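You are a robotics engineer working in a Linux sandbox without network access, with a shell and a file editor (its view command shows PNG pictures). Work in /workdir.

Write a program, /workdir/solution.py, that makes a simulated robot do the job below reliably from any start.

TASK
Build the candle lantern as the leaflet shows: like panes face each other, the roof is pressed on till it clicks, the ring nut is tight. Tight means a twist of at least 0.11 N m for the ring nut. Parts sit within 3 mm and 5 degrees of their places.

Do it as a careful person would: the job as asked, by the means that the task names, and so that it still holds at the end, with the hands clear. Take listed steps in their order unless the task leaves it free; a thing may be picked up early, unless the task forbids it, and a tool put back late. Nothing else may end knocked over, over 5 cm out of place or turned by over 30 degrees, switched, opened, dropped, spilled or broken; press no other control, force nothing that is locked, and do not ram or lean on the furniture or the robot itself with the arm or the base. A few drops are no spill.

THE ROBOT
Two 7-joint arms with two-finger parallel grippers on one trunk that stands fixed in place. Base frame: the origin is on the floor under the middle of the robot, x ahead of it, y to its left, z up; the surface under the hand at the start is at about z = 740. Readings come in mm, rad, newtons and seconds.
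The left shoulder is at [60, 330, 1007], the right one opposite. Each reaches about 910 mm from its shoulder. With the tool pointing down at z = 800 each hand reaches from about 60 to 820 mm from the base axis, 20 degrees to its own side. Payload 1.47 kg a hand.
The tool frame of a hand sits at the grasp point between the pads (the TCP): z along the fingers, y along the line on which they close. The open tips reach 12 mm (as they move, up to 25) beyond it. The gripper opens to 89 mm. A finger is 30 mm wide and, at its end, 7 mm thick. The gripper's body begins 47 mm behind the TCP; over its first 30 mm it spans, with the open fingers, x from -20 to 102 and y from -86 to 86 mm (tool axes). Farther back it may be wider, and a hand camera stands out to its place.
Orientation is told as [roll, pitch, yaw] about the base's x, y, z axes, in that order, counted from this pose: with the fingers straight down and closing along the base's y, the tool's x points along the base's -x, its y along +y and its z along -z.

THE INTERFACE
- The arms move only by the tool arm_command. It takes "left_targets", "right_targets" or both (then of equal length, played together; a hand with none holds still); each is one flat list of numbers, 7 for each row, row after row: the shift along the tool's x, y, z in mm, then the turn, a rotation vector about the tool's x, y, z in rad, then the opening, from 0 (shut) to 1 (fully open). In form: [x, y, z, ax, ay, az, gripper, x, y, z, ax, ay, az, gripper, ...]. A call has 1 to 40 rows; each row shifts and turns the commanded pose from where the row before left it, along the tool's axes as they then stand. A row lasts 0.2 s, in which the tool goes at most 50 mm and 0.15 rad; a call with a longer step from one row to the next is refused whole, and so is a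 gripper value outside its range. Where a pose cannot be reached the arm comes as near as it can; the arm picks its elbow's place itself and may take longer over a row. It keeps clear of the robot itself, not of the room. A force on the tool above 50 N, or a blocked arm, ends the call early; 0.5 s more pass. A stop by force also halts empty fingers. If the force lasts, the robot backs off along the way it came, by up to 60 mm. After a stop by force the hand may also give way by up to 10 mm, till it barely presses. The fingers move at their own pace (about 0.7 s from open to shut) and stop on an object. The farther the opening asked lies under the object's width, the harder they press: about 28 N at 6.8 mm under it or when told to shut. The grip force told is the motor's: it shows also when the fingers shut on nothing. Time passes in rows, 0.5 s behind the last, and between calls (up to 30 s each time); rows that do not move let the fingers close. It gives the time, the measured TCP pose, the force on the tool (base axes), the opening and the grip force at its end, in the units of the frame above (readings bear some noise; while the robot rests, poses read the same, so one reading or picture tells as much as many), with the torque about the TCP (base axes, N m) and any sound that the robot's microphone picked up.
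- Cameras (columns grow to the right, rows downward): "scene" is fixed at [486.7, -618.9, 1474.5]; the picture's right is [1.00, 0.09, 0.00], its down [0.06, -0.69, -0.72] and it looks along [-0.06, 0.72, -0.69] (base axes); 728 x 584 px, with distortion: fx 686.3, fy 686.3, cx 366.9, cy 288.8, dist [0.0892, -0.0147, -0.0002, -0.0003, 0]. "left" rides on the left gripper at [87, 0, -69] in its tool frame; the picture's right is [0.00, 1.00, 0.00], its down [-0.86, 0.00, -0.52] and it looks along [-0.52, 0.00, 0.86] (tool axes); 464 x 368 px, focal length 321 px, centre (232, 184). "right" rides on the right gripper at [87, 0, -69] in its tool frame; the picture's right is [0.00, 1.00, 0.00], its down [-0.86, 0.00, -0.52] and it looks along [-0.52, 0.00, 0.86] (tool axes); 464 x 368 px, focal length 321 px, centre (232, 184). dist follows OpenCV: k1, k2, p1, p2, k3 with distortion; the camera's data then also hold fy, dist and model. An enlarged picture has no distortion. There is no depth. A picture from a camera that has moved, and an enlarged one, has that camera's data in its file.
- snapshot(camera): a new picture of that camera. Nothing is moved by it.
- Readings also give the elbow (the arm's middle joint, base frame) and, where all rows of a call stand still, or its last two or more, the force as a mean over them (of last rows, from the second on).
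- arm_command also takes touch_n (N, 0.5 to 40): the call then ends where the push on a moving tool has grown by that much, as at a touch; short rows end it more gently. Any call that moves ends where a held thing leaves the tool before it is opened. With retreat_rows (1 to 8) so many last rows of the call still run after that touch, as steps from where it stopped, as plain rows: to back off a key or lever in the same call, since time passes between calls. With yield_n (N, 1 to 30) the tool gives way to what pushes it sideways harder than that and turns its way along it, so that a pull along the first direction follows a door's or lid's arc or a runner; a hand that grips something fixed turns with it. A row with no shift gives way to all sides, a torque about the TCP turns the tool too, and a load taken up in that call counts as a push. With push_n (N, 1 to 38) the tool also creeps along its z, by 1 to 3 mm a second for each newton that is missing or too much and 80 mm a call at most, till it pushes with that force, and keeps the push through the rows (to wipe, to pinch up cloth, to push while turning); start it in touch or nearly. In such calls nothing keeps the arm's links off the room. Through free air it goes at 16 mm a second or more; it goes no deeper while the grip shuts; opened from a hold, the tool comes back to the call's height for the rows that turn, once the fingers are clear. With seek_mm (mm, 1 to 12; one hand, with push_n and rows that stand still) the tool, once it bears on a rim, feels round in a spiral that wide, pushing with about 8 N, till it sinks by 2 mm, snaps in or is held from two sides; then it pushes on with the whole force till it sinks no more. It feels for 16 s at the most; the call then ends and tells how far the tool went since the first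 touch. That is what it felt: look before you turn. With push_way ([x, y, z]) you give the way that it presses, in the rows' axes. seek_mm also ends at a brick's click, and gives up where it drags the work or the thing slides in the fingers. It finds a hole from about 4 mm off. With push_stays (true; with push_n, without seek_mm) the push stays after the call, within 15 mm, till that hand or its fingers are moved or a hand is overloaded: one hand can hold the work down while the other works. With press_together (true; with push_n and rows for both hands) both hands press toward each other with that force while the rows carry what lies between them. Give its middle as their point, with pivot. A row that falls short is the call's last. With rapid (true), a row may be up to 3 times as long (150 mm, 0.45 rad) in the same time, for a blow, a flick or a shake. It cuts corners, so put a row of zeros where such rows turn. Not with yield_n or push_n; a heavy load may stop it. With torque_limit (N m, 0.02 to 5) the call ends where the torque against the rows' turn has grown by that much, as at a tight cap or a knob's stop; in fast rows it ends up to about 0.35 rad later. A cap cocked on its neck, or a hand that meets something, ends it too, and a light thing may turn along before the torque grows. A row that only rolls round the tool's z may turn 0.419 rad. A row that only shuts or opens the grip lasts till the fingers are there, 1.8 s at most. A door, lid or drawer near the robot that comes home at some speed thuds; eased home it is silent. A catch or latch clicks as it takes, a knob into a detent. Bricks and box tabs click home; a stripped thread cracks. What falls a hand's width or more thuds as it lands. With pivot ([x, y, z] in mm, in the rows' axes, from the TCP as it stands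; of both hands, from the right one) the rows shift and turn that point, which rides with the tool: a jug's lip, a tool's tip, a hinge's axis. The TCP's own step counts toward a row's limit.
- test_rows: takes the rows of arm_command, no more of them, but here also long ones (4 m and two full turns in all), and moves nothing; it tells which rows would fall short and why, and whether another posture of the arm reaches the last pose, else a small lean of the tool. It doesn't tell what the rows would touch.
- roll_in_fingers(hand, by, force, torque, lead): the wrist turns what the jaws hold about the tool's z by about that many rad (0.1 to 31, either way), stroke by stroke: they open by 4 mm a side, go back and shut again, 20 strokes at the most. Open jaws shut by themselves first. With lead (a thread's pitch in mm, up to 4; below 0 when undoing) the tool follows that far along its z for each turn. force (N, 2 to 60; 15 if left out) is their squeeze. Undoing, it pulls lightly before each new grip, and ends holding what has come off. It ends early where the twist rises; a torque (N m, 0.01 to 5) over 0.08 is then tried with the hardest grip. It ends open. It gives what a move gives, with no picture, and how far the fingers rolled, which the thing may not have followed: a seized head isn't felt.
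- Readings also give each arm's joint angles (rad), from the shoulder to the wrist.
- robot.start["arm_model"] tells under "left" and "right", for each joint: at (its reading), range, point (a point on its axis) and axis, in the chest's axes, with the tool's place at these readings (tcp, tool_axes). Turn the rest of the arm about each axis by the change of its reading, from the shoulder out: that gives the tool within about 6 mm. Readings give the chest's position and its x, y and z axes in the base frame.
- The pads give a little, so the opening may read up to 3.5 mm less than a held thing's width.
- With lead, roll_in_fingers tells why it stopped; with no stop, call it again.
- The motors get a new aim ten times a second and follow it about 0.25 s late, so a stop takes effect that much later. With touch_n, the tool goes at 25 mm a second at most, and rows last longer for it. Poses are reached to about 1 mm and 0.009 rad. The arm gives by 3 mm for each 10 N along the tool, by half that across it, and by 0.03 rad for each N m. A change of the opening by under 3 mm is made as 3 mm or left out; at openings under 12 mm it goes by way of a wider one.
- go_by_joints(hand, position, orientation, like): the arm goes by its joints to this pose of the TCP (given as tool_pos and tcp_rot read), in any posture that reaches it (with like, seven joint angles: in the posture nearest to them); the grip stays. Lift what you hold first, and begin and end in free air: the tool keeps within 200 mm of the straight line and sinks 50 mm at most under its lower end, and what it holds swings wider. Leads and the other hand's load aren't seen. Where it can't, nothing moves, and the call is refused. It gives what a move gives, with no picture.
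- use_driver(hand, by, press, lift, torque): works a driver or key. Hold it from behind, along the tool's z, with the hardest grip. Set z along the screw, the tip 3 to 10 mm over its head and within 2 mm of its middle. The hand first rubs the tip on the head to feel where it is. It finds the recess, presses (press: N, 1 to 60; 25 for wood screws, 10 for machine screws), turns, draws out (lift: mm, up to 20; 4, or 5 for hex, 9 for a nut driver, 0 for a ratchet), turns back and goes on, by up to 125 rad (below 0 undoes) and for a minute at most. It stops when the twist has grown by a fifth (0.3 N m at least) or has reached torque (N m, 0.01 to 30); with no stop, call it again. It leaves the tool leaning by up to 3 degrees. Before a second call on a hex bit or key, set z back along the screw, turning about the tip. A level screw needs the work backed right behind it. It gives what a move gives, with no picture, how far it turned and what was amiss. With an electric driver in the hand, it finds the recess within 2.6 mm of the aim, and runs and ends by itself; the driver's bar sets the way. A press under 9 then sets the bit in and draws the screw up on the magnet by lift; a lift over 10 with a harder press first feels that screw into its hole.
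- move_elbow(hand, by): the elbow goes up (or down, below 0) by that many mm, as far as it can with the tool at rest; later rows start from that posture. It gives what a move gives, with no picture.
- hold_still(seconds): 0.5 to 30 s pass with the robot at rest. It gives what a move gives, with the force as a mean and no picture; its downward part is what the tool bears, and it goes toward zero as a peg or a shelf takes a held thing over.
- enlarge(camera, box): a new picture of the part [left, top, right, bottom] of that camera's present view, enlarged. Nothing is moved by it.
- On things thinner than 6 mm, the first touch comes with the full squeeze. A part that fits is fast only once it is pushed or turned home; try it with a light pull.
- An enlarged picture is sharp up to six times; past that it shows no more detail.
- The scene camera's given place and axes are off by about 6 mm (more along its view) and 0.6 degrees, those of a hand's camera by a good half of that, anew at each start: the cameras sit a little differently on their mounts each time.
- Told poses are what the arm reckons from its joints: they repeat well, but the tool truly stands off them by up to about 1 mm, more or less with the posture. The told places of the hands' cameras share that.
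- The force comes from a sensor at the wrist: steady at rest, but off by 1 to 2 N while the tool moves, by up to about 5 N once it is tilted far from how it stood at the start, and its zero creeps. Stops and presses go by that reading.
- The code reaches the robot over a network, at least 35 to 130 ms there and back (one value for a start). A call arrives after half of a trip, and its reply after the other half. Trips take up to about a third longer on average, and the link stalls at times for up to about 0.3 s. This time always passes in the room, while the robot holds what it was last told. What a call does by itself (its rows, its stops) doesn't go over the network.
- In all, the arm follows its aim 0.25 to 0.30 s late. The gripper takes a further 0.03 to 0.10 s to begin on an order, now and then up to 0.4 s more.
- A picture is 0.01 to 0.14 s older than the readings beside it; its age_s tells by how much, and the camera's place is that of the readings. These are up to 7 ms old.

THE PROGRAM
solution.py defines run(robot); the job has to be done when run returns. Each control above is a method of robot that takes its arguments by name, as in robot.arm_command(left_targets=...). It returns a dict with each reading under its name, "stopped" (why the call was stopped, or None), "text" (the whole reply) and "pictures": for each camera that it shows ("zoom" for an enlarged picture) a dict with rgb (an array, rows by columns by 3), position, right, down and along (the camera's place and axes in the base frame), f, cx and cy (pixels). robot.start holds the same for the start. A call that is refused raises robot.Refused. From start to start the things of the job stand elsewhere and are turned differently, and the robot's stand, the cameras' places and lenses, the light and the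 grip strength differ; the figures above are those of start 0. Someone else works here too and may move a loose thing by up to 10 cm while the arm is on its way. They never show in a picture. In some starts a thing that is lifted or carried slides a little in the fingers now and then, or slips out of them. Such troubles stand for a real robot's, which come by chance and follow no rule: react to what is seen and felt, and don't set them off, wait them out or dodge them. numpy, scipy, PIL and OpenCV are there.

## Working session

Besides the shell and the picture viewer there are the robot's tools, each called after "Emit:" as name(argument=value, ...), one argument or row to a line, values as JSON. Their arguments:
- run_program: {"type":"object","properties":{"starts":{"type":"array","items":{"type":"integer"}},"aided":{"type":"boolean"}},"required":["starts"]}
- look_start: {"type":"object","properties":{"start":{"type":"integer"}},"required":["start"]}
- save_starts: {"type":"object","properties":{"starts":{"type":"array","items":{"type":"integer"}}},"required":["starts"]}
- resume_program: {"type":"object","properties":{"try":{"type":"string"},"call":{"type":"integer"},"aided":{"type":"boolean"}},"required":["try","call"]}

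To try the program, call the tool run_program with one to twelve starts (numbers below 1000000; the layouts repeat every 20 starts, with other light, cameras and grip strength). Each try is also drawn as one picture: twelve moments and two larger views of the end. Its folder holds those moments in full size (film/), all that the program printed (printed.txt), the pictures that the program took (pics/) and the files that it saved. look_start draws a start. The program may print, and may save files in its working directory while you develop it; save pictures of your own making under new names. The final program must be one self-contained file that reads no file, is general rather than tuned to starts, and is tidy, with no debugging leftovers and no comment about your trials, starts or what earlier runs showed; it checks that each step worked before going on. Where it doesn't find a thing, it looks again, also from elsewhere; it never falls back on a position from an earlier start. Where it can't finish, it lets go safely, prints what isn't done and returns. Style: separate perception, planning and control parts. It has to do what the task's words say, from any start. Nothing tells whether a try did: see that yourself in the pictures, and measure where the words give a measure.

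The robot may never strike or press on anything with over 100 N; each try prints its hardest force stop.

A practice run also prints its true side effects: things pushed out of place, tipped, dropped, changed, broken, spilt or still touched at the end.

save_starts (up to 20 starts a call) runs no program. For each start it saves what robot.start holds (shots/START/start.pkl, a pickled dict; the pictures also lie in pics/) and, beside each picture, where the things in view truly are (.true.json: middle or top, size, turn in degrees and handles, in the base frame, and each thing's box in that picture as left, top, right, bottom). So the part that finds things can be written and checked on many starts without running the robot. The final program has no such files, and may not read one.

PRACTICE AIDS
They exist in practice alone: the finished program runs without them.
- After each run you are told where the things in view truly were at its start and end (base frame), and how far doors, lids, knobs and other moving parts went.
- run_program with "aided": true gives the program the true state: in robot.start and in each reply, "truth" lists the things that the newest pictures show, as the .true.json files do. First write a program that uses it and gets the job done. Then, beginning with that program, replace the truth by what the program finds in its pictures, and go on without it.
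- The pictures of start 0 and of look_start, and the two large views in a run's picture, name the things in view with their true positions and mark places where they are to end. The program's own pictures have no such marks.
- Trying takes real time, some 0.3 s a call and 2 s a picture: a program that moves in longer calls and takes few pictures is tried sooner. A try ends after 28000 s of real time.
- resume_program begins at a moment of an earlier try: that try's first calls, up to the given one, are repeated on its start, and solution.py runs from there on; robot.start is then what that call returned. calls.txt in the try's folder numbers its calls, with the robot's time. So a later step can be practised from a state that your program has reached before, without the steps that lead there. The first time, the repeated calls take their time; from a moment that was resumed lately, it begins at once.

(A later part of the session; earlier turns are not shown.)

```bash
cd /workdir && cat src/e_plan.py src/f_arm.py
```

```text
# ======================================================================================
# Planning: grasps, seats, clearance and routes
# ======================================================================================

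# Width between the pads, opening on approach, heights of the finger tips above the part's lowest point (the deepest
# grasp first), for a lying part the point on its axis over which the hand stands, by how much the width may turn
# out less, and, once one is chosen, the tool's pose in the part's frame.
Grasp = namedtuple("Grasp", "width opening tips along give on_part", defaults=[0.0, 4.0, None])
GRASPS = {CUP: Grasp(40.1, 58.0, [9.5]), CANDLE: Grasp(34.0, 52.0, [29.0]), PANE: Grasp(3.0, 16.0, [54.0, 70.0], give=1.5),
          ROOF: Grasp(44.0, 64.0, [36.0]), COWL: Grasp(56.1, 72.0, [1.8]), NUT: Grasp(6.2, 30.0, [20.0], give=3.0)}
SIDE_GRASPS = {NUT: Grasp(22.0, 38.0, [2.0], -4.0), CANDLE: Grasp(34.0, 52.0, [8.0], 8.0),
               PANE: Grasp(81.0, FULL_OPENING, [0.0], 30.0)}

CARRY_HEIGHT = 122.0
LOOKING = pose(-80 * Z)
LIFTED = pose(-(CARRY_HEIGHT + 8) * Z)

Plan = namedtuple("Plan", "thing picker grasp builder seat room")


def hover_height(kind):
    """Height of a carried part's foot when it arrives over the frame."""
    return max(SEATS[kind.solid].mouth, 108.0) + 25.0


def stand_off(kind):
    """The step from over the seat to where the hand looks at it: for the stud, the camera goes straight above."""
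    return pose((-55 if kind.solid in (COWL, NUT) else 0, 0, 0))


def coming_in(kind):
    """The steps from the hand's last pose in the frame to those it has to reach coming and going."""
    above = pose(-max(hover_height(kind) - SEATS[kind.solid].home, 65.0 if kind.solid is ROOF else 48.0) * Z)
    return [above, above @ stand_off(kind)]


def cloud(points):
    """Points all over the box that holds the given ones."""
    low, high = points.min(0), points.max(0)
    spacing = max(9.0, (high - low).min() / 5)
    grid = np.array(list(itertools.product(*(np.linspace(a, b, 2 + int((b - a) / spacing)) for a, b in zip(low, high)))))
    return grid[np.any((grid == low) | (grid == high), axis=1)]


def hand_pieces(opening):
    """Bounds of the fingers, the knuckles, the body, the camera on its strut, the box on the back and the wrist."""
    knuckle = 55 + 0.36 * opening
    return finger_tips(opening).pieces + finger_roots(opening).pieces + [
        block(-20, 20, -knuckle, knuckle, -77, -42), block(-34, 36, -55, 55, -170, -77),
        block(74, 108, -17, 17, -96, -60), block(30, 80, -8, 8, -125, -80), block(-56, -30, -17, 17, -117, -80),
        block(-55, 55, -55, 55, -280, -170)]


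@cache
def hand_cloud(opening):
    return np.vstack([cloud(piece) for piece in hand_pieces(opening)])


def clearance(points, bodies, least=60.0):
    """The least distance between the points and the (solid, pose) pairs, as far as it is under `least`."""
    for solid, at in bodies:
        local = carry(inverse(at), points)
        near = np.all((local > solid.points.min(0) - least) & (local < solid.points.max(0) + least), axis=1)
        if near.any():
            least = max(min(least, solid.distance(local[near]).min()), 0.0)
    return least


def from_above(thing, grasp, point, heading, tips, lean=0.0):
    """The grasp over a point, at that heading, with the tips that high on the part and the hand leant toward its camera."""
    height = carry(thing.pose, thing.kind.solid.points)[:, 2].min() + tips + 13 * np.sin(lean)
    tool = tool_pose((point[0], point[1], height), heading, -lean * Y) @ pose((-20 * lean, 0, -finger_reach(grasp.width)))
    return grasp._replace(on_part=inverse(thing.pose) @ tool)


def grasps_of(thing):
    """The grasps after which a part can be built in. A lying one gets its top on the camera's side."""
    grasp, axis = (SIDE_GRASPS if thing.lying else GRASPS)[thing.kind.solid], thing.pose[:3, 2]
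    headings = ([np.arctan2(-axis[1], -axis[0])] if thing.lying else
                yaw_of(thing.pose) + np.arange(0, 2 * np.pi, thing.kind.symmetry or np.pi / 12))
    return [from_above(thing, grasp, thing.pose[:3, 3] + grasp.along * axis, heading, tips)
            for tips in grasp.tips for heading in headings]


def rough_grasps_of(thing):
    """Grasps from any side, leant for room or reach, that will do to move a part. A lying one may turn in them."""
    solid, leans = thing.kind.solid, (0.0, 0.17, 0.34)
    if not thing.lying:
        headings = yaw_of(thing.pose) + np.arange(0, 2 * np.pi, np.pi if solid is NUT else np.pi / 12)
        return [from_above(thing, GRASPS[solid], thing.middle, heading, GRASPS[solid].tips[0], lean)
                for heading in headings for lean in leans]
    points, grasps = carry(thing.pose, solid.points), []
    for heading in np.arctan2(thing.pose[1, 2], thing.pose[0, 2]) + np.arange(0, 2 * np.pi, np.pi / 12):
        seen = points @ turn(heading * Z)
        width, middle = np.ptp(seen[:, 1]).round(), turn(heading * Z) @ (seen.min(0) + seen.max(0)) / 2
        grasp = Grasp(width, min(width + 14, FULL_OPENING), [0.0], give=width - SIDE_GRASPS[solid].width + 4)
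        grasps += [from_above(thing, grasp, middle, heading, 0.0, lean) for lean in leans]
    return [grasp for grasp in grasps if grasp.width < FULL_OPENING - 6]


def pose_in_hand(kind):
    """Where an upright part sits in the tool frame when it was taken as planned."""
    grasp = GRASPS[kind.solid]
    return inverse(tool_pose((grasp.tips[0] + finger_reach(grasp.width)) * Z, 0.0))


def between_pads(kind, in_hand):
    """A part's pose in the tool frame once the pads have closed on it, centred and, if upright, counted from the usual yaw."""
    axes = in_hand[:3, :3]
    if axes[2, 2] < -0.99:
        yaw = yaw_of(inverse(pose_in_hand(kind)) @ in_hand)
        axes = pose_in_hand(kind)[:3, :3] @ turn((wrap(yaw, np.pi / 2) if kind.solid is ROOF else 0.0) * Z)
    return pose(in_hand[:3, 3] * (1, 0, 1), axes)


def seats_of(kind, bench, arm):
    """The poses in the frame to which an arm may bring a part; the nut's leaves the wrist all its room for screwing."""
    if kind.solid is not NUT:
        return bench.open_seats(kind)
    heading = arm.bearing(bench.frame.pose) + arm.side * 3.1 + 2.0
    return [upright(0, 0, SEATS[NUT].home, heading - yaw_of(bench.frame.pose))]


def room_for(tool, opening, bodies):
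    return clearance(carry(tool, hand_cloud(opening)), bodies)


def merit(arm, tool, steps, opening, bodies):
    """Room round the hand counts most, then an easy posture. The poses those steps away have to be in reach too."""
    stretch, wound = max(arm.stretch(tool @ step) for step in steps), arm.wrist_turn(tool)
    if stretch > arm.REACH or not 0.15 < wound < 5.6:
        return -np.inf
    room = room_for(tool, opening, bodies)
    return min(room, 8) * 4 + min(room, 22) - 1.5 * abs(wound - 1.2) - stretch / 60 - max(stretch - 660, 0) / 6


def best_of(options):
    """The few best of some (merit, option) pairs, without those that are out of reach."""
    return sorted((entry for entry in options if np.isfinite(entry[0])), key=lambda entry: -entry[0])[:3]


def picks_for(arm, thing, grasps, bodies):
    """(merit, grasp) for the best ways in which an arm takes a part; a deep and straight grasp counts for more."""
    tools = [thing.pose @ grasp.on_part for grasp in grasps]
    deepest = min(tool[2, 3] for tool in tools)
    return best_of((merit(arm, tool, [LIFTED], grasp.opening, bodies) - (tool[2, 3] - deepest) - 35 * abs(tool[2, 0]), grasp)
                   for tool, grasp in zip(tools, grasps))


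def plans_for(arms, bench, thing, instead_of=None):
    """(merit, plan) for the ways to build a part in, best first. A lying part changes hands to get upright."""
    kind, plans = thing.kind, []
    bodies, surroundings = bench.bodies(thing, instead_of), bench.surroundings(thing, instead_of)
    for picker, other in (arms, arms[::-1]):
        builder = other if thing.lying else picker
        places = best_of((merit(builder, bench.frame.pose @ seat @ inverse(pose_in_hand(kind)), coming_in(kind),
                                GRASPS[kind.solid].opening, surroundings), seat) for seat in seats_of(kind, bench, builder))
        for first, grasp in picks_for(picker, thing, grasps_of(thing), bodies):
            room = room_for(thing.pose @ grasp.on_part, grasp.opening, bodies)
            plans += [(first + second, Plan(thing, picker, grasp, builder, seat, room)) for second, seat in places]
    return sorted(plans, key=lambda entry: -entry[0])


def free_spots(arms, bench, thing):
    """The middles of a few bare patches of table, well within both arms' reach, with room for a part and a hand."""
    hull = ConvexHull(bench.table).equations
    radius = np.linalg.norm((carry(thing.pose, thing.kind.solid.points) - thing.middle)[:, :2], axis=1).max()
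    grid = [np.array((x, y, TABLE + 10)) for x in range(240, 660, 20) for y in range(-300, 301, 20)
            if (hull @ (x, y, 1)).max() < -15]
    rooms = [clearance(spot[None], bench.bodies(thing), radius + 60) - radius for spot in grid]

    def worth(entry):
        spot, room = entry
        return min(room, 15) * 10 + room - max(arm.stretch(tool_pose(spot, 0.0)) for arm in arms) / 5

    spots = []
    for spot, room in sorted(zip(grid, rooms), key=worth, reverse=True):
        if not spots or (room > 12 and all(np.linalg.norm(spot - other) > 70 for other in spots)):
            spots.append(spot)
    return spots[:4] or [thing.middle]


def plan_relay(arms, bench, thing):
    """(arm, grasp, new pose) to move a part that cannot well be built in from where it is, or None."""
    grasps, bodies, options = grasps_of(thing) + rough_grasps_of(thing), bench.bodies(thing), []
    picks = [(arm, *pick) for arm in arms for pick in picks_for(arm, thing, grasps, bodies)]
    for spot, yaw in itertools.product(free_spots(arms, bench, thing), np.arange(8) * np.pi / 4):
        at = shifted(turned(thing.pose, thing.middle, yaw), (spot - thing.middle) * (1, 1, 0))
        for onward, _ in plans_for(arms, bench, Thing(thing.kind, at), instead_of=thing)[:1]:
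            options += [(first + merit(arm, at @ grasp.on_part, [LIFTED], grasp.opening, bodies) + onward, (arm, grasp, at))
                        for arm, first, grasp in picks]
    return next((relay for _, relay in best_of(options)), None)


def resting_place(arms, bench, hold):
    """Where to put a held part away: back where it was found, or upright on a free spot."""
    if hold.origin is not None:
        return hold.origin
    spot = free_spots(arms, bench, Thing(hold.kind, np.eye(4)))[0]
    return upright(spot[0], spot[1], TABLE, hold.arm.bearing(pose(spot)) + hold.arm.side * 1.2)


def view_from_above(arm, thing):
    """A tool pose that has the camera straight over a part; for a far part the hand turns so as to spare the arm."""
    tools = [tool_pose((0, 0, 0), arm.bearing(thing.pose) + arm.side * wound, (0, 0.3, 0)) for wound in (0.6, 1.6, 2.6)]
    views = [shifted(tool, thing.middle + 260 * Z - carry(tool, CAMERA_MOUNT[:3, 3])) for tool in tools]
    return min(views, key=lambda view: max(arm.stretch(view), 660))


def meeting_pose(giver):
    """Where a hand holds out a lying part, its top pointing up and toward the other hand."""
    return tool_pose((400, 0, 990), giver.side * np.pi / 2, (0, 0.916, 0))


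def taking_over(taker, hold):
    """The tool pose that takes a held-out part upright, clear of the hand that holds it."""
    kind = hold.kind
    giver = [(Solid([piece]), hold.arm.measured()) for piece in hand_pieces(hold.grasp.width)]
    tools = [hold.pose @ upright(0, 0, 0, yaw) @ inverse(pose_in_hand(kind)) for yaw in QUARTERS[::2 if kind.symmetry else 1]]
    return max(tools, key=lambda tool: merit(taker, tool, [LOOKING], GRASPS[kind.solid].opening, giver))


def route(arm, goal, opening, bodies):
    """Waypoints up, across and down to the goal; the way across clears any loose thing, and the given bodies."""
    start = arm.aim
    cargo = [carry(arm.hold.in_hand, cloud(arm.hold.kind.solid.points))] if arm.hold else []
    points = np.vstack([hand_cloud(opening)] + cargo)
    level = shifted(goal, (start[2, 3] - goal[2, 3]) * Z)
    swept = np.vstack([carry(at, points) for at in arm.arc(level) + arm.trace([level], 40.0, 0.4)]) - start[2, 3] * Z

    def room(height):
        return clearance(swept + height * Z, bodies, 25.0)

    lowest = max(TABLE + CARRY_HEIGHT - swept[:, 2].min(), min(start[2, 3], goal[2, 3]))
    heights = np.arange(lowest, max(lowest, 1100) + 1, 5.0)
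    height = next((height for height in heights if room(height) > 20), None) or max(heights, key=room)
    return [shifted(at, max(height - at[2, 3], 0) * Z) for at in (start, goal)] + [goal]


# ======================================================================================
# Control: the arms
# ======================================================================================

class Setback(Exception):
    """A step did not work out; the message says what was seen or felt."""


class Link:
    """The line to the robot; keeps the newest readings and the sounds heard."""

    def __init__(self, robot):
        self.robot = robot
        self.reading = robot.start
        self.sounds = []

    def call(self, control, **arguments):
        try:
            reply = getattr(self.robot, control)(**arguments)
        except self.robot.Refused as refusal:
            raise Setback(f"the robot refused {control}: {refusal}") from refusal
        if "left_tool_pos" in reply:
            self.reading = reply
        self.sounds += [reply["heard"]] if reply.get("heard") else []
        return reply


class Hold:
    """A part in a hand: its pose in the tool frame, and the pose in which this hand found it on the table."""

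    def __init__(self, arm, kind, grasp, in_hand):
        self.arm, self.kind, self.grasp = arm, kind, grasp
        self.in_hand = between_pads(kind, in_hand)
        self.origin = None

    @property
    def pose(self):
        return self.arm.measured() @ self.in_hand

    @property
    def firm(self):
        """Whether the fingers stand as wide as the part is."""
        return -self.grasp.give < self.arm.width - self.grasp.width < 2

    def tool_for(self, at):
        return at @ inverse(self.in_hand)

    def measure(self):
        fit = measure_in_hand(self.arm.eye, self.kind, self.in_hand)
        if fit.quality > 0.4:
            self.in_hand = fit.pose


class Arm:
    """Moves one hand through poses. The robot's rows are relative, so the commanded pose is kept here."""
    REACH = 728.0
    WRIST = np.array([0.0, 0.0, -300.0])
    STIFFNESS = np.array([4.0, 4.0, 2.2])

    def __init__(self, link, hand):
        self.link, self.hand = link, hand
        self.side = 1 if hand == "left" else -1
        self.shoulder = np.add(link.reading["chest position"], link.reading["arm_model"][hand]["point"][0])
        self.aim = self.measured()
        self.heading = heading_and_lean(self.aim)[0]
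        self.opening = FULL_OPENING
        self.hold = None
        self.eye = Eye(link, self)
        self.tare()

    # ---- readings

    def read(self, name):
        return self.link.reading[f"{self.hand}_{name}"]

    def measured(self):
        return pose(self.read("tool_pos"), Rotation.from_euler("xyz", self.read("tcp_rot")).as_matrix() @ TOOL_DOWN)

    @property
    def width(self):
        return self.read("grip_width")

    def tare(self):
        self.unloaded = np.r_[self.read("contact_force"), self.read("ft_torque")]

    def load(self):
        """Force and torque on the tool beyond those in free air."""
        return np.r_[self.read("contact_force"), self.read("ft_torque")] - self.unloaded

    # ---- what the arm can do

    def bearing(self, tool):
        """The direction from the shoulder to the wrist, seen from above."""
        offset = carry(tool, self.WRIST) - self.shoulder
        return np.arctan2(offset[1], offset[0])

    def stretch(self, tool):
        """Distance from the shoulder to the wrist."""
        return np.linalg.norm(carry(tool, self.WRIST) - self.shoulder)

    def wrist_turn(self, tool):
        """How far the wrist is wound up from its stop at this pose, roughly."""
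        return 2.7 + wrap(self.side * (heading_and_lean(tool)[0] - self.bearing(tool)) - 2.7)

    def arc(self, goal):
        """About where a move by the joints leads: the wrist goes round the shoulder, and the hand swings on it."""
        def polar(tool, heading):
            x, y, z = carry(tool, self.WRIST) - self.shoulder
            return np.hypot(x, y), np.arctan2(y, x), z, heading, *heading_and_lean(tool)[1]

        ends = polar(self.aim, self.heading), polar(goal, self.bearing(goal) + self.side * self.wrist_turn(goal))
        return [tool_pose(self.shoulder + turn(bearing * Z) @ (radius, 0, z), heading, lean) @ pose(-self.WRIST)
                for radius, bearing, z, heading, *lean in np.linspace(*ends, 24)]

    def trace(self, goals, step, swing):
        """Poses along straight moves through the goals, turning the way round that spares the wrist its stop."""
        poses, heading = [self.aim], self.heading
        for goal in goals:
            start, lean = poses[-1][:3, 3], heading_and_lean(poses[-1])[1]
            way, leaning = goal[:3, 3] - start, heading_and_lean(goal)[1] - lean
            turning = self.bearing(goal) + self.side * self.wrist_turn(goal) - heading
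            if abs(wrap(turning)) < 0.3 and np.linalg.norm(way[:2]) < 100:
                turning = wrap(turning)
            count = int(np.ceil(max(np.linalg.norm(way) / step, (abs(turning) + np.linalg.norm(leaning)) / swing, 1e-3)))
            poses += [tool_pose(start + share * way, heading + share * turning, lean + share * leaning)
                      for share in np.arange(1, count + 1) / count]
            heading += turning
        return poses[1:]

    def rows(self, poses):
        """Rows through the poses, rounded as the robot rounds them, and the poses that these lead to."""
        targets, reached = [], [self.aim]
        for goal in poses:
            change = inverse(reached[-1]) @ goal
            shift, swing = change[:3, 3].round(1), turn_vector(change).round(4)
            targets += [*shift.tolist(), *swing.tolist(), min(1.0, self.opening / FULL_OPENING)]
            reached.append(reached[-1] @ pose(shift, turn(swing)))
        return {f"{self.hand}_targets": targets}, reached[1:]

    def can_reach(self, goal):
        targets, _ = self.rows(self.trace([goal], 250.0, 0.8))
        text = self.link.call("test_rows", **targets)["text"]
        return "fall short" not in text or "another posture of the arm reaches" in text

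    # ---- moving

    def retarget(self, aim):
        self.aim = aim
        self.heading += wrap(heading_and_lean(aim)[0] - self.heading)

    def play(self, poses, **options):
        """Goes through poses, one a row. Returns why that ended early, or None."""
        for first in range(0, len(poses), 40):
            targets, rows = self.rows(poses[first:first + 40])
            reply = self.link.call("arm_command", **targets, **options)
            reason = reply["stopped"] or ("the arm fell short" if "short by" in reply["text"] else None)
            if reason:
                here = self.measured()
                rows = rows[:1 + int(np.argmin([sum(np.multiply(apart(row, here), (1, 50))) for row in rows]))] + [here]
            for row in rows:
                self.retarget(row)
            if reason:
                return self.heed(reason)
        return None

    @staticmethod
    def heed(reason):
        if "left the tool" in reason:
            raise Setback("the part slipped out of the fingers")
        return reason

    def arrive(self, reason):
        """Ends a move through free air, for which any reason to stop is a setback."""
        if reason:
            raise Setback(f"the {self.hand} hand was stopped on its way ({self.heed(reason)})")
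        self.tare()
        distance, angle = apart(self.aim, self.measured())
        if distance > 1.5 or angle > 0.015:
            self.retarget(self.measured())

    def move(self, *goals, step=45.0, swing=0.14, opening=None):
        """Moves through free air."""
        if opening is not None:
            self.opening = opening
        self.arrive(self.play(self.trace(goals, step, swing) + [goals[-1]]))

    def pinpoint(self, goal, point, tolerance):
        """Brings a point of the tool over its place in the goal.

        The arm steps by whole millimetres from where it stands, so it comes in anew till it happens to end close.
        """
        self.move(goal, step=20.0)
        for attempt in range(5):
            error = carry(self.measured(), point) - carry(goal, point)
            if np.linalg.norm(error[:2]) < tolerance + 0.06 * attempt:
                break
            self.retarget(shifted(self.aim, 0.5 * error))
            self.move(shifted(goal, turn(2.4 * attempt * Z) @ (4.5, 0, 3.5)), goal)

    def feel(self, goal, force, step):
        """Moves toward a pose till the push has grown by `force`. Tells whether something was met."""
        start, way = self.aim, goal[:3, 3] - self.aim[:3, 3]
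        reason = self.play(self.trace([goal], step, 0.05), touch_n=force)
        if reason and "row's line" in reason:
            self.retarget(shifted(start, way * (way @ (self.aim - start)[:3, 3]) / (way @ way + 1e-9)))
        return reason is not None

    def press(self, force, until=lambda: False):
        """Bears down, a little more at a time, till the push is `force` or `until` holds."""
        for _ in range(25):
            missing = force - self.load()[2]
            if missing < 0.5 or until():
                break
            deeper = shifted(self.aim, -np.clip(missing / self.STIFFNESS[2], 1.0, 3.0) * Z)
            self.play(self.trace([deeper], 1.5, 0.05) + [deeper])

    def relax(self, force=2.5):
        """Gives way till the hand bears on nothing with more than that force."""
        for _ in range(5):
            if np.linalg.norm(self.load()[:3]) < force:
                break
            easier = shifted(self.aim, self.load()[:3] / self.STIFFNESS)
            self.play(self.trace([easier], 5.0, 0.05) + [easier])
        self.retarget(self.measured())

    def held_down(self):
        """Pulls up lightly, and tells whether that is resisted."""
        start = self.measured()[2, 3]
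        for _ in range(10):
            if self.load()[2] < -2.2 or self.measured()[2, 3] > start + 3.5:
                break
            self.play([shifted(self.aim, 1.5 * Z)] * 2)
        return self.load()[2] < -2.2

    def seek(self, force):
        """Feels round in a spiral for the hole or peg that the held part has missed."""
        self.play([self.aim] * 5, push_n=force, seek_mm=5.0)
        self.retarget(self.measured())
        self.relax()

    def spin(self, angle, axis, swing, pitch=0.0, **options):
        """Turns clockwise about the vertical through `axis`, sinking by `pitch` mm a turn. Tells whether it was stopped."""
        angles = np.linspace(0, angle, 1 + int(np.ceil(abs(angle) / swing)))[1:]
        poses = [shifted(turned(self.aim, axis, -a), -pitch * a / (2 * np.pi) * Z) for a in angles]
        return self.play(poses + poses[-1:], **options) is not None

    def grip(self, opening):
        self.opening = opening
        self.play([self.aim] * 2)

    def swing(self, goal):
        """Goes to a pose by the joints, into a posture with the elbow up. Long straight moves would let it drift outward."""
        orientation = Rotation.from_matrix(goal[:3, :3] @ TOOL_DOWN).as_euler("xyz")
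        like = [-self.side * self.bearing(goal), 0.0, 0.0, 2.0, 0.0, 1.2, self.wrist_turn(goal) - np.pi]
        try:
            reply = self.link.call("go_by_joints", hand=self.hand, position=goal[:3, 3].tolist(),
                                   orientation=orientation.tolist(), like=[float(angle) for angle in like])
        except Setback:
            return self.move(goal, step=30.0)
        self.heading = self.bearing(self.measured()) + self.side * (self.read("joint angles")[6] + np.pi)
        self.retarget(self.measured() if reply["stopped"] else goal)
        self.arrive(reply["stopped"])
```

```bash
cd /workdir && cat src/g_job.py; cat mk.sh; cat dev/dbg.py | head -150; cat /tmp/t.py; cat dev/t3.py
```

```text
# ======================================================================================
# Control: getting about, looking round and handling parts
# ======================================================================================

class Hands:
    """Both arms, and what they do with any part."""
    # x, y to the arm's own side, z, heading, lean and opening for wide pictures, in rounds
    VIEWS = [[(370, 330, 1120, 0.22, 0.26, 14.0), (370, 130, 1120, 0.0, 0.26, FULL_OPENING)],
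             [(330, 430, 1100, 0.6, 0.1, FULL_OPENING), (480, 230, 1100, 0.0, 0.2, FULL_OPENING),
              (290, 120, 1080, -0.3, 0.3, FULL_OPENING)]]

    def __init__(self, link, bench):
        self.bench = bench
        self.arms = [Arm(link, hand) for hand in HANDS]

    @staticmethod
    def rest_pose(arm):
        return tool_pose((340, arm.side * 460, 1020), arm.side * 0.7, (0, 0.25, 0))

    def get_ready(self, arm):
        """Brings an arm to its rest and calibrates its camera on its own fingers."""
        outside = arm.aim[1, 3] - np.clip(arm.aim[1, 3], -480, 480)
        if outside:
            arm.play([shifted(arm.aim, -way * Y) for way in np.linspace(0, outside, 2 + int(abs(outside) / 40))])
        arm.swing(self.rest_pose(arm))
        shots = [(arm.eye.shoot(box), arm.width) for box in ((0, 215, 193, 368), (271, 215, 464, 368))]
        arm.grip(36.0)
        arm.grip(36.0)
        arm.eye.mount = calibrate(shots + [(arm.eye.shoot((116, 184, 348, 368)), arm.width)]).pose

    def travel(self, arm, goal, opening=None):
        opening = arm.opening if opening is None else opening
        up, across, down = route(arm, goal, max(opening, arm.opening), self.bench.bodies())
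        distance, angle = apart(up, across)
        if distance < 80 and angle < 0.3:
            return arm.move(up, across, down, step=30.0, opening=opening)
        if apart(arm.aim, up)[0] > 1:
            arm.move(up, step=30.0)
        arm.swing(across)
        if apart(across, down)[0] > 1 or opening != arm.opening:
            arm.move(down, step=30.0, opening=opening)

    def park(self, arm):
        if apart(arm.aim, self.rest_pose(arm))[0] > 20:
            self.travel(arm, self.rest_pose(arm))

    def make_way_for(self, arm):
        for other in self.arms:
            if other is not arm:
                self.park(other)

    def survey(self):
        """Looks the table over with both hands' cameras, and from further places while something is missing."""
        pictures = []
        for views in self.VIEWS:
            for arm in self.arms:
                self.make_way_for(arm)
                for x, y, z, heading, lean, opening in views:
                    self.travel(arm, tool_pose((x, arm.side * y, z), arm.side * heading, (0, lean, 0)), opening)
                    pictures.append(arm.eye.look())
            if read_bench(pictures, self.bench):
                break
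        for thing in self.bench.loose_ones(self.bench.wanted()[0]):
            if (thing.lying or len(thing.kind.rests) > 1) and not thing.in_lantern:
                self.examine(thing)

    def examine(self, thing):
        """Looks closely at how a part rests, as it may have been dropped."""
        arm = min(self.arms, key=lambda arm: arm.stretch(thing.pose))
        self.make_way_for(arm)
        self.travel(arm, view_from_above(arm, thing), FULL_OPENING)
        fit = measure_dropped(arm.eye, thing, self.bench.bodies(thing))
        if fit.quality > GOOD_FIT:
            thing.pose = fit.pose

    @staticmethod
    def close_on(arm, thing, grasp):
        hold = Hold(arm, thing.kind, grasp, inverse(arm.measured()) @ thing.pose)
        arm.grip(max(grasp.width - grasp.give - 5, 0.0))
        if not hold.firm:
            raise Setback(f"the fingers closed to {arm.width:.1f} mm, not on the {thing.kind.name}")
        arm.hold = hold
        return hold

    @staticmethod
    def let_go(arm):
        arm.relax()
        arm.hold = None
        arm.grip(arm.width + 15)

    def take(self, arm, thing, grasp):
        """Measures a loose part from close by and closes on it."""
        aside = 30 if thing.kind.solid is PANE and not thing.lying else 0
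        self.travel(arm, thing.pose @ grasp.on_part @ LOOKING @ pose(aside * Y), FULL_OPENING if aside else max(grasp.opening, 55))
        fit = measure_thing(arm.eye.look_at(*thing.body, 14), thing, self.bench.bodies(thing))
        if fit.quality < GOOD_FIT:
            raise Setback(f"the {thing.kind.name} is not seen where it was")
        thing.pose = fit.pose
        tool = thing.pose @ grasp.on_part
        arm.move(shifted(tool, 50 * Z), opening=grasp.opening)
        if arm.feel(tool, 5.0, 5.0) and apart(arm.measured(), tool)[0] > 2.5:
            raise Setback(f"the fingers met something on their way to the {thing.kind.name}")
        if grasp.tips == [0.0]:
            arm.feel(shifted(tool, -12 * Z), 3.0, 1.0)
            arm.move(shifted(arm.measured(), (finger_advance(grasp.width) - finger_advance(grasp.opening) - 0.5) * Z))
        hold = self.close_on(arm, thing, grasp)
        hold.origin = hold.pose
        self.bench.loose.remove(thing)
        return hold

    def put_down(self, hold, at):
        arm, tool = hold.arm, hold.tool_for(at)
        self.travel(arm, shifted(tool, 45 * Z))
        if not arm.feel(shifted(tool, 6 * Z), 5.0, 4.0):
            arm.feel(shifted(tool, -12 * Z), 4.0, 1.0)
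        self.let_go(arm)
        self.bench.loose.append(Thing(hold.kind, at))

    def hand_over(self, hold, taker):
        """Passes a part that was picked up lying to the other hand, which then has it upright."""
        giver, grasp = hold.arm, GRASPS[hold.kind.solid]
        self.travel(giver, meeting_pose(giver))
        hold.measure()
        tool = taking_over(taker, hold)
        self.travel(taker, tool @ pose((0, 0, -70)), grasp.opening)
        if taker.feel(tool, 4.0, 5.0):
            raise Setback(f"the {taker.hand} hand met something on its way to take over the {hold.kind.name}")
        taken = self.close_on(taker, Thing(hold.kind, hold.pose), grasp)
        giver.hold = None
        giver.grip(hold.grasp.opening)
        giver.move(giver.aim @ pose((0, 0, -60)))
        self.park(giver)
        return taken

    def clear(self):
        """Puts back what is still held and parks both hands, from wherever a step left them."""
        for arm in self.arms:
            arm.grip(arm.opening)
            if arm.hold and not arm.hold.firm:
                arm.hold = None
        for arm in sorted(self.arms, key=lambda arm: arm.hold is not None):
            if apart(arm.aim, self.rest_pose(arm))[0] > 20:
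                arm.relax() if arm.hold else self.let_go(arm)
                arm.play(arm.trace([arm.aim @ pose((0, 0, -50))], 15.0, 0.1))
            if arm.hold:
                self.put_down(arm.hold, resting_place(self.arms, self.bench, arm.hold))
            self.park(arm)


# ======================================================================================
# Control: the job
# ======================================================================================

class Builder:
    TRIES = 4
    SETBACKS = 6
    PITCH = 1.0
    TWIST = 0.22

    def __init__(self, robot):
        self.link, self.bench = Link(robot), Bench()
        self.hands = Hands(self.link, self.bench)

    # ---- fetching a part

    def workable(self, plan):
        """Asks the robot whether its arms can follow a plan."""
        kind, pick = plan.thing.kind, plan.thing.pose @ plan.grasp.on_part
        place = self.bench.frame.pose @ plan.seat @ inverse(pose_in_hand(kind))
        self.hands.make_way_for(plan.picker)
        if not plan.picker.can_reach(pick @ LIFTED):
            return False
        self.hands.make_way_for(plan.builder)
        return all(plan.builder.can_reach(place @ step) for step in coming_in(kind))

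    def choose(self, name):
        """The best plan for a part of that name that the arms can follow, or None."""
        things = self.bench.loose_ones(name)
        if not things or not self.bench.frame:
            raise Setback(f"the {'frame' if things else name} is not found")
        things = [thing for thing in things if thing.in_lantern] or things
        plans = sorted((entry for thing in things for entry in plans_for(self.hands.arms, self.bench, thing)),
                       key=lambda entry: -entry[0])
        return next((plan for _, plan in plans[:12] if self.workable(plan)), None)

    def bring_into_the_open(self, thing):
        """Moves a part to a free spot, if that can be done; a pane cannot be stood on the table."""
        relay = (thing.lying or thing.kind.solid is not PANE) and plan_relay(self.hands.arms, self.bench, thing)
        if relay:
            arm, grasp, at = relay
            self.hands.make_way_for(arm)
            hold = self.hands.take(arm, thing, grasp)
            self.hands.put_down(hold, at @ grasp.on_part @ hold.in_hand)
            self.hands.survey()

    def fetch(self, name):
        """Gets a part of that name upright into a hand that reaches the frame. Returns the hold and its seat."""
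        plan = self.choose(name)
        if plan is None or plan.room < 5:
            self.bring_into_the_open(plan.thing if plan else self.bench.loose_ones(name)[0])
            plan = self.choose(name)
        if plan is None:
            raise Setback(f"no hand can bring the {name} to the frame")
        hold = self.hands.take(plan.picker, plan.thing, plan.grasp)
        return (hold if plan.builder is plan.picker else self.hands.hand_over(hold, plan.builder)), plan.seat

    # ---- setting it in

    def tool_at(self, hold, seat, height):
        """The tool pose that has the part over its seat with its foot that high in the frame."""
        return hold.tool_for(self.bench.frame.pose @ shifted(seat, (height - seat[2, 3]) * Z))

    def excess(self, hold):
        """How far a held part stands above its home."""
        return (hold.pose - self.bench.frame.pose)[2, 3] - SEATS[hold.kind.solid].home

    def sight(self, hold, reach):
        """Measures the part in the fingers and the lantern below it. Returns how far the lantern was off."""
        hold.measure()
        if hold.kind.solid in (COWL, NUT):
            fit = measure_stud(hold.arm.eye, self.bench)
        else:
            fit = measure_lantern(hold.arm.eye, self.bench, [(hold.kind.solid, hold.pose)], reach)
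        if fit.quality < GOOD_FIT:
            raise Setback("the lantern is not seen where it was")
        distance, angle = apart(fit.pose, self.bench.frame.pose)
        self.bench.frame.pose = fit.pose
        return distance + 50 * angle

    def line_up(self, hold, seat):
        arm, solid = hold.arm, hold.kind.solid
        mouth, hover = SEATS[solid].mouth, hover_height(hold.kind)
        self.hands.travel(arm, self.tool_at(hold, seat, hover) @ stand_off(hold.kind))
        if self.sight(hold, 6.0) > 3 or hover > mouth + 40:
            arm.move(self.tool_at(hold, seat, mouth + 18) @ stand_off(hold.kind), step=20.0)
            self.sight(hold, 2.0)
        arm.pinpoint(self.tool_at(hold, seat, mouth + 13), hold.in_hand[:3, 3], 0.7 if solid in (PANE, ROOF) else 0.45)

    def lower(self, hold, seat):
        """Sinks a lined-up part, slowly at the mouth and near home, till it bears on something."""
        home, mouth = SEATS[hold.kind.solid]
        for height, force, step in ((mouth - 6, 4.0, 1.0), (home + 8, 8.0, 4.0), (home - 12, 5.0, 1.0)):
            goal = self.tool_at(hold, seat, height)
            if goal[2, 3] < hold.arm.aim[2, 3] and hold.arm.feel(goal, force, step):
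                return True
        return False

    def settle(self, hold, missed_before):
        """Tells whether a loose-fitting part is home; one that missed before is helped the last bit of its way."""
        arm, solid = hold.arm, hold.kind.solid
        if missed_before and solid is not COWL and 2.0 < self.excess(hold) < 85:
            arm.press(14.0)
            arm.relax()
        if missed_before and solid is not PANE and self.excess(hold) > 2.6:
            arm.seek(6.0)
        return -8.0 < self.excess(hold) < (14.0 if solid is PANE else 2.6)

    def click_home(self, hold, missed_before):
        """Presses the roof on till it is heard to snap, or at least holds against a pull."""
        def clicked():
            return any(word in sound for sound in self.link.sounds for word in ("snap", "click"))

        if self.excess(hold) > 6:
            return False
        hold.arm.press(43.0, until=clicked)
        hold.arm.press(15.0)
        hold.arm.relax()
        return clicked() or (self.excess(hold) < 1.5 and hold.arm.held_down())

    def catch_thread(self, hold, axis):
        """Gives the nut its first turn under a light push. Tells whether it has caught."""
        arm = hold.arm
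        arm.hold = None
        arm.press(3.0)
        arm.spin(4.0, axis, 0.14, self.PITCH)
        if not arm.held_down():
            arm.hold = hold
            return False
        arm.relax(1.0)
        return True

    def run_down(self, arm, angle, axis, near_end):
        """Turns the nut on; near the end slowly and bearing down, so that the lantern stays put. Tells whether it got stiff."""
        if not near_end:
            return arm.spin(angle, axis, 0.12, self.PITCH, torque_limit=0.06)
        arm.press(11.0)
        stiff = arm.spin(angle, axis, 0.05, self.PITCH, torque_limit=0.06)
        arm.relax(1.5)
        return stiff

    def tighten(self, arm, axis):
        """Turns on in small steps while bearing down firmly. Returns the twist reached."""
        arm.press(18.0)
        twists = [0.0]
        while len(twists) < 30 and min(twists[-2:]) < self.TWIST:
            arm.spin(0.03, axis, 0.015)
            twists.append(arm.load()[5])
        arm.relax()
        return min(twists[-2:])

    def screw_on(self, hold, missed_before):
        """Runs the nut down the stud by half turns and tightens it."""
        arm = hold.arm
        if missed_before:
            arm.seek(6.0)
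        axis = hold.pose[:2, 3]
        if not self.catch_thread(hold, axis):
            return False
        stroke_end = arm.heading
        for stroke in range(26):
            if arm.heading < stroke_end + 0.3:
                arm.grip(46.0)
                arm.spin(-np.pi, axis, 0.14)
                arm.grip(0.0)
                if not hold.firm:
                    raise Setback("the fingers did not close on the nut's ring")
            if self.run_down(arm, arm.heading - stroke_end, axis, stroke >= 9):
                twist = self.tighten(arm, axis)
                if twist > 0.7 * self.TWIST:
                    hold.measure()
                    if self.excess(hold) > 4 and stroke < 7:
                        raise Setback("the nut has jammed before it is down on the cowl")
                    print(f"The ring nut is tightened to {twist:.2f} N m.")
                    return True
        raise Setback("the nut does not get tight")

    def set_in(self, hold, seat):
        """Builds a held part in; where it is blocked, lifts it, looks again and tries anew."""
        finish = {ROOF: self.click_home, NUT: self.screw_on}.get(hold.kind.solid, self.settle)
        for attempt in range(self.TRIES):
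            self.line_up(hold, seat)
            self.link.sounds.clear()
            if self.lower(hold, seat) and finish(hold, attempt > 0):
                self.bench.built.append((hold.kind, seat))
                self.hands.let_go(hold.arm)
                return
            hold.arm.relax()
        raise Setback(f"the {hold.kind.name} does not go home")

    # ---- the whole job

    def build(self):
        for arm in self.hands.arms:
            self.hands.get_ready(arm)
        setbacks, surveyed = [], False
        while self.bench.wanted():
            try:
                if not surveyed:
                    self.hands.clear()
                    self.hands.survey()
                    surveyed = True
                self.set_in(*self.fetch(self.bench.wanted()[0]))
            except Setback as setback:
                setbacks.append(len(self.bench.built))
                if setbacks.count(setbacks[-1]) == self.SETBACKS:
                    raise
                print(f"Looking again, as {setback}.")
                surveyed = False


def run(robot):
    builder = Builder(robot)
    for step in (builder.build, builder.hands.clear):
        try:
            step()
        except Setback as setback:
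            print(f"Stopped, as {setback}.")
    wanted = builder.bench.wanted()
    print(f"Not done: {', '.join(wanted)}." if wanted else "The lantern is built.")
#!/bin/bash
# mk.sh [extra dev files]: development build;  mk.sh final: the program alone
cd /workdir
if [ "$1" = final ]; then cat src/*.py > solution.py; else cat src/*.py dev/dbg.py "$@" > solution.py; fi
python3 -m py_compile solution.py && wc -l solution.py
import pickle as _pk, time as _time, sys as _sys
class Dbg:
    """development only: logs every call"""
    def __init__(s,r):
        s.r=r; s.start=r.start; s.Refused=r.Refused; s.f=open('log.txt','w'); s.n=0; s.last=r.start; s.arms=[]; s.truth=None
        _pk.dump({k:v for k,v in r.start.items() if k!='pictures'},open('start.pkl','wb'))
        global LOG; LOG=s
    def say(s,*a): s.f.write('      # '+' '.join(str(x) for x in a)+'\n'); s.f.flush()
    def __getattr__(s,name):
        if name.startswith('_') or name in('k',): raise AttributeError(name)
        def f(**k):
            try: r=getattr(s.r,name)(**k)
            except s.Refused as e: s.say('REFUSED',name,str(e)[:200]); raise
            s.n+=1
            hs=[h for h in('left','right') if h+'_targets' in k or k.get('hand')==h]
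            opt={a:b for a,b in k.items() if not a.endswith('_targets') and name!='go_by_joints'}
            if 'left_tool_pos' in r: s.last=r
            known=('stopped','text','t','truth','pictures','chest position','chest axes')
            extra={a:b for a,b in r.items() if a not in known and not a.startswith(('left_','right_','stopped in')) and 'allow' not in a and 'cx and cy' not in a and a!='taken'}
            line=f"{s.n} {r.get('t','')} {name} {opt if opt else ''}"
            for h in hs:
                line+=f" {h[0].upper()}x{len(k.get(h+'_targets',[]))//7}"
                if h+'_tool_pos' in r: line+=f" {r[h+'_tool_pos']} {r[h+'_tcp_rot']} F{r[h+'_contact_force']} T{r[h+'_ft_torque']} w{r[h+'_grip_width']}/{r[h+'_finger_force']} q{[round(v,1) for v in r[h+'_joint angles'][::2]]}"
            for h,sg in(('left',1),('right',-1)):
                if h in hs and h+'_elbow' in r and sg*r[h+'_elbow'][1]>480: line+=f' ELBOW {r[h+"_elbow"][1]}'
            if r.get('stopped'): line+=f" STOP {r['stopped'].replace('the force on the tool changed by as much as was asked','touch').split('; the commanded')[0]}"
            if extra: line+=f" {extra}"
            s.f.write(line+'\n'); s.f.flush()
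            if name in('snapshot','enlarge'):
                s.truth=r.get('truth')
                _pk.dump(dict(reading={a:b for a,b in s.last.items() if a not in('pictures','text','truth','arm_model')},truth=r.get('truth'),args=k,pic={a:b for a,b in list(r['pictures'].values())[0].items() if a!='rgb'}),open(f'p{s.n:03d}.pkl','wb'))
            return r
        return f
np.set_printoptions(precision=2,suppress=True,linewidth=200)
_run=run; _fit=fit_outlines
def _overlay(p,so,at0,at,hid):
    im=(255*(np.clip(p.rgb,0,255)/255)**.7).astype(np.uint8).copy()
    im[hid>0]=(im[hid>0]*.75+np.array([0,0,50])).astype(np.uint8)
    for a,c in ((at0,(255,0,255)),(at,(0,255,255))):
        for q in outline(p,so,a,hid)[1]: cv2.circle(im,(int(q[0]*16),int(q[1]*16)),8 if a is at0 else 12,c,-1,cv2.LINE_AA,4)
    return im
def fit_outlines(sightings,at,colour,spread,reach,about=None,tolerance=0.35):
    f=_fit(sightings,at,colour,spread,reach,about,tolerance)
    if sightings[0][0].tint is not None:
        fr=_sys._getframe(1); who=fr.f_code.co_name
        if who=='fit': who='measure_in_hand' if 'down' in fr.f_locals else 'measure_thing'
        ab=pose(at[:3,3]) if about is None else about; d=inverse(ab)@f.pose@inverse(at)@ab
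        LOG.say(f'fit {who} {colour} q{f.quality:.2f} n{f.count} d{d[:3,3]} r{np.degrees(turn_vector(d))} at{f.pose[:3,3]} yaw{np.degrees(yaw_of(f.pose)):.1f}')
        im=np.hstack([_overlay(p,so,at,f.pose,h) for p,so,h in sightings[:4]])
        cv2.putText(im,f'{LOG.n} {who[8:]} q{f.quality:.2f}',(4,16),0,.55,(255,255,0),1,cv2.LINE_AA); LOG.k=LOG.__dict__.get('k',0)+1
        cv2.imwrite(f'fit_{LOG.n:04d}_{LOG.k:03d}.jpg',im[:,:,::-1],[1,85])
    return f
def _wrap(cls,name,after=None,before=None):
    old=getattr(cls,name)
    def new(*a,**k):
        if before: before(*a,**k)
        r=old(*a,**k)
        if after: after(r,*a,**k)
        return r
    setattr(cls,name,new)
def _true(kind,near):
    key={'orange pane':'orange','green pane':'green'}.get(kind.name,kind.name)
    T=[t for t in LOG.truth or [] if key in t['name']]
    return min(T,key=lambda t:np.linalg.norm(t['centre']-near)) if T else None
def _measured(r,h):
    nom=h.__dict__.setdefault('first',h._before); tool=h.arm.measured(); mid=h.kind.solid.middle
    s=f'HELD {h.kind.name} est d{(carry(h.in_hand,mid)-carry(nom,mid)).round(1)} r{np.degrees(turn_vector(h.in_hand[:3,:3]@nom[:3,:3].T)).round(1)}'
    t=_true(h.kind,carry(h.pose,mid))
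    if t: s+=f" | true d{(carry(inverse(tool),t['centre'])-carry(nom,mid)).round(1)} tilt {t['tilt']} yaw {np.degrees(wrap(np.radians(t['yaw'])-yaw_of(tool@nom),np.pi/2)):.0f}"
    LOG.say(s)
_wrap(Hold,'measure',_measured,lambda h:setattr(h,'_before',h.in_hand.copy()))
def _state(b):
    return dict(n=LOG.n,frame=b.bench.frame and b.bench.frame.pose,rack=b.bench.rack and b.bench.rack.pose,leaflet=b.bench.leaflet and (b.bench.leaflet[0].pieces,b.bench.leaflet[1]),loose=[(t.kind.name,t.pose) for t in b.bench.loose],
        built=[(k.name,s) for k,s in b.bench.built],table=b.bench.table,arms=[dict(aim=a.aim,heading=a.heading,opening=a.opening,mount=a.eye.mount,tint=a.eye.tint,lens={k:v for k,v in a.eye.lens.items() if k!='rgb'}) for a in b.hands.arms])
def _fetching(b,name):
    LOG.say('=====',name,'cpu',round(_time.process_time())); _pk.dump(_state(b),open(f'state{LOG.n:04d}.pk','wb'))
_wrap(Builder,'fetch',None,_fetching)
def _chosen(r,b,things):
    if r is None: return LOG.say('PLAN none')
    a=r.picker; g=r.thing.pose@r.grasp.on_part; p=b.bench.frame.pose@r.seat@inverse(pose_in_hand(r.thing.kind))
    LOG.say(f'PLAN {r.thing.kind.name} {a.hand}>{r.builder.hand} wound {a.wrist_turn(g):.1f}/{r.builder.wrist_turn(p):.1f} room {r.room:.0f}/{room_for(p,GRASPS[r.thing.kind.solid].opening,b.bench.surroundings(r.thing)):.0f}')
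_wrap(Builder,'choose',_chosen)
for _n in('lower','settle','click_home','catch_thread'):
    _wrap(Builder,_n,(lambda n:lambda r,b,h,*a:LOG.say(f'STEP {n} {h.kind.name} {r} excess {b.excess(h):.1f} xy {(inverse(b.bench.frame.pose@a[0])@h.pose)[:2,3].round(1) if n=="lower" else ""} load {h.arm.load()}'))(_n))
_wrap(Builder,'tighten',lambda r,b,*a:LOG.say('STEP tighten',round(r,2)))
_wrap(Arm,'seek',lambda r,a,f:LOG.say('STEP seek'))
_wrap(Hands,'survey',lambda r,h:LOG.say('SURVEY',h.bench.frame and h.bench.frame.middle.round(0),bool(h.bench.rack),bool(h.bench.leaflet),[(t.kind.name+'!'*t.in_lantern+'_'*int(t.lying),*t.middle.round(0).astype(int).tolist()) for t in h.bench.loose]))
_print=print
def print(*a,**k): _print(f'[{LOG.n}]',*a,**k); LOG.say('PRINT',*a)
def run(robot):
    import traceback
    try: _run(Dbg(robot))
    except Exception:
        t=traceback.format_exc(); open('error.txt','w').write(t); t=t.strip().split('\n'); m=[l.strip()[-40:] for l in t if l.startswith('  File')][-3:]; print(m,t[-1][-150:])
        for h in HANDS+('scene',): LOG.snapshot(camera=h)
exec(open('/workdir/dev/t3.py').read().split("if __name__")[0])
run='runs/038_start1009'; S={d['n']:d for d in shots(run)}; ims=[]
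for n in (84,103,108):
    p=picture_of(run,S[n]); k=KINDS['orange pane']; at=p.tool@pose_in_hand(k)
    hs=np.arange(-45,30,3.0); c=p.contrast('orange')
    for y in (0,-4,4): print(n,y,p.sample(c,carry(at,[(-40.5,y,z) for z in hs])).round(1))
    im=(255*(np.clip(p.rgb,0,255)/255)**.7).astype(np.uint8).copy()
    for z in (-45,-15,0,15,30):
        u,v=p.project(carry(at,[(-40.5,6,z)]))[0]; cv2.line(im,(int(u),int(v)),(int(u)+12,int(v)),(0,255,255)); cv2.putText(im,str(z),(int(u)+14,int(v)+4),0,.4,(0,255,255))
    ims.append(im)
cv2.imwrite('view/a.png',np.hstack(ims)[:,:,::-1])
import sys,glob,pickle; sys.path.insert(0,'/workdir/dev')
exec(''.join(open(f).read() for f in sorted(glob.glob('/workdir/src/*.py'))))
from data import shots
np.set_printoptions(precision=2,suppress=True,linewidth=200)
def picture_of(run,d):
    h=d['args']['camera']; st=pickle.load(open(sorted(glob.glob(run+'/state*.pk'))[-1],'rb'))['arms'][h=='right']; shot=d['pic']; r=d['reading']
    l,_,rr=np.linalg.svd(np.column_stack([shot["right"],shot["down"],shot["along"]]))
    return Picture(shot,pose(r[h+'_tool_pos'],l@rr@CAMERA_MOUNT[:3,:3].T),st['mount'],r[h+'_grip_width'],st['tint'])
if __name__=='__main__':
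  run='runs/016_start6'; S={d['n']:d for d in shots(run)}; ims=[]
  for n in (82,83):
    p=picture_of(run,S[n]); k=KINDS['orange pane']; at=p.tool@pose_in_hand(k)
    hs=np.arange(-30,40,3.0); c=p.contrast('orange')
    for y in (0,4):
        sp=p.project(carry(at,[(-40.5,y,z) for z in hs])).astype(np.float32)
        print(n,y,cv2.remap(c,sp[None,:,0],sp[None,:,1],1)[0])
    u,v=p.project(carry(at,[(-40.5,0,0)]))[0]; im=cv2.getRectSubPix(p.rgb,(60,80),(u,v)); im=cv2.resize(im,None,fx=5,fy=5,interpolation=cv2.INTER_CUBIC); cv2.line(im,(0,200),(60,200),(255,255,0)); ims.append(im)
  cv2.imwrite('view/a.png',(255*(np.clip(np.hstack(ims),0,255)/255)**.7)[:,:,::-1])
```

```bash
cd /workdir && ls runs | sed 's/_.*//' | uniq -c | tail -20; grep -h "HELD .* pane" runs/0{29,33,34,37,38}*/log.txt | sed 's/ *# HELD //' | awk '{$1=$1};1' | sort | uniq -c | sort -rn | awk 'NR<=5'; grep "HELD .* pane" runs/0{29,33,34,37,38}*/log.txt | wc -l; cat dev/data.py
```

```text
      1 020
      4 021
      1 022
      8 023
      1 024
      1 025
      1 026
      1 027
      1 028
     12 029
      2 033
     12 034
      1 035
      1 036
      2 037
     12 038
      1 orange pane est d[0. 0. 8.5] r[0. 0. 0.] | true d[ 0.4 -0.3 5.9] tilt 0 yaw 0
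      1 orange pane est d[0. 0. 6.] r[0. 0. 0.] | true d[0.4 0.5 2.6] tilt 0 yaw -0
      1 orange pane est d[0. 0. 6.5] r[0. 0. 0.] | true d[ 0.5 -0.3 4.3] tilt 0 yaw 1
      1 orange pane est d[0. 0. 5.] r[0. 0. 0.] | true d[ 1.2 -0.2 -0.3] tilt 0 yaw -0
      1 orange pane est d[0. 0. 5.5] r[0. 0. 0.] | true d[-0.3 0.3 4.9] tilt 0 yaw 0
161
import glob,pickle,cv2,numpy as np,json,os
def shots(run):
    """records of a run: reading, truth, args, pic (with rgb), n"""
    P=sorted(glob.glob(run+'/p[0-9][0-9][0-9]*.pkl'),key=lambda f:int(os.path.basename(f)[1:-4])); I=sorted([f for f in glob.glob(run+'/pics/*.png') if not os.path.basename(f).startswith('000_')],key=lambda f:int(os.path.basename(f).split('_')[0]))
    I=I[len(I)-len(P):]; out=[]
    for p,i in zip(P,I):
        d=pickle.load(open(p,'rb')); d['pic']['rgb']=cv2.imread(i)[:,:,::-1].copy(); d['n']=int(os.path.basename(p)[1:-4]); d['file']=i; out.append(d)
    return out
def layout(s):
    th={}
    for c in ['scene','left','right']:
        for t in json.load(open(f'/workdir/shots/{s%20}/pics/000_{c}.true.json'))['things']: th[(t['name'],tuple(t['centre']))]=t
    return list(th.values())
```

```bash
cd /workdir && python3 /tmp/t.py
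```

```text
84 0 [-0.3 -0.3 -0.3 -0.1 -0.3 -0.3 -0.3 -0.3 -0.3 -0.3 -0.3 -0.3 -0.3 -0.3 -0.3 -0.2  0.8  0.4  0.4  0.4  0.4  0.4  0.5  0.5  0.5]
84 -4 [-0.3 -0.3 -0.3 -0.3 -0.3 -0.3 -0.3 -0.3 -0.3 -0.3 -0.3 -0.3 -0.3 -0.3 -0.3 -0.3 -0.3 -0.3 -0.3 -0.3 -0.3 -0.3 -0.3 -0.3 -0.3]
84 4 [-0.3 -0.3 -0.3 -0.2 -0.2 -0.3 -0.3 -0.3 -0.3 -0.3 -0.3 -0.3 -0.3 -0.3 -0.3 -0.3 -0.3 -0.3 -0.3 -0.3 -0.3 -0.3 -0.3 -0.3 -0.3]
103 0 [-0.3 -0.3 -0.3 -0.3 -0.3 -0.3 -0.3 -0.3 -0.3 -0.3 -0.3 -0.3 -0.3 -0.3 -0.3 -0.3  0.3  0.4  0.4  0.4  0.5  0.4  0.5  0.5  0.5]
103 -4 [-0.3 -0.3 -0.3 -0.3 -0.3 -0.3 -0.2 -0.3 -0.3 -0.3 -0.3 -0.3 -0.3 -0.2 -0.   0.2  0.5  0.5  0.5  0.5  0.5  0.4  0.3  0.1  0.1]
103 4 [-0.3 -0.3 -0.3 -0.3 -0.3 -0.3 -0.3 -0.3 -0.3 -0.3 -0.3 -0.3 -0.3 -0.3 -0.3 -0.3 -0.3 -0.3 -0.3 -0.3 -0.3 -0.3 -0.3 -0.3 -0.3]
108 0 [-0.3 -0.3 -0.3 -0.3 -0.3 -0.3 -0.3 -0.3 -0.3 -0.1 -0.3 -0.3 -0.3 -0.3 -0.3 -0.3  0.3  0.4  0.4  0.4  0.4  0.5  0.5  0.5  0.5]
108 -4 [-0.3 -0.3 -0.3 -0.3 -0.3 -0.3 -0.3 -0.3 -0.3 -0.1 -0.2 -0.3 -0.3 -0.3 -0.3 -0.3 -0.1  0.1  0.4  0.5  0.5  0.5  0.5  0.5  0.4]
108 4 [-0.3 -0.3 -0.3 -0.3 -0.3 -0.3 -0.3 -0.3 -0.3 -0.3 -0.3 -0.3 -0.3 -0.3 -0.3 -0.3 -0.3 -0.3 -0.3 -0.3 -0.3 -0.3 -0.3 -0.3 -0.3]
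```

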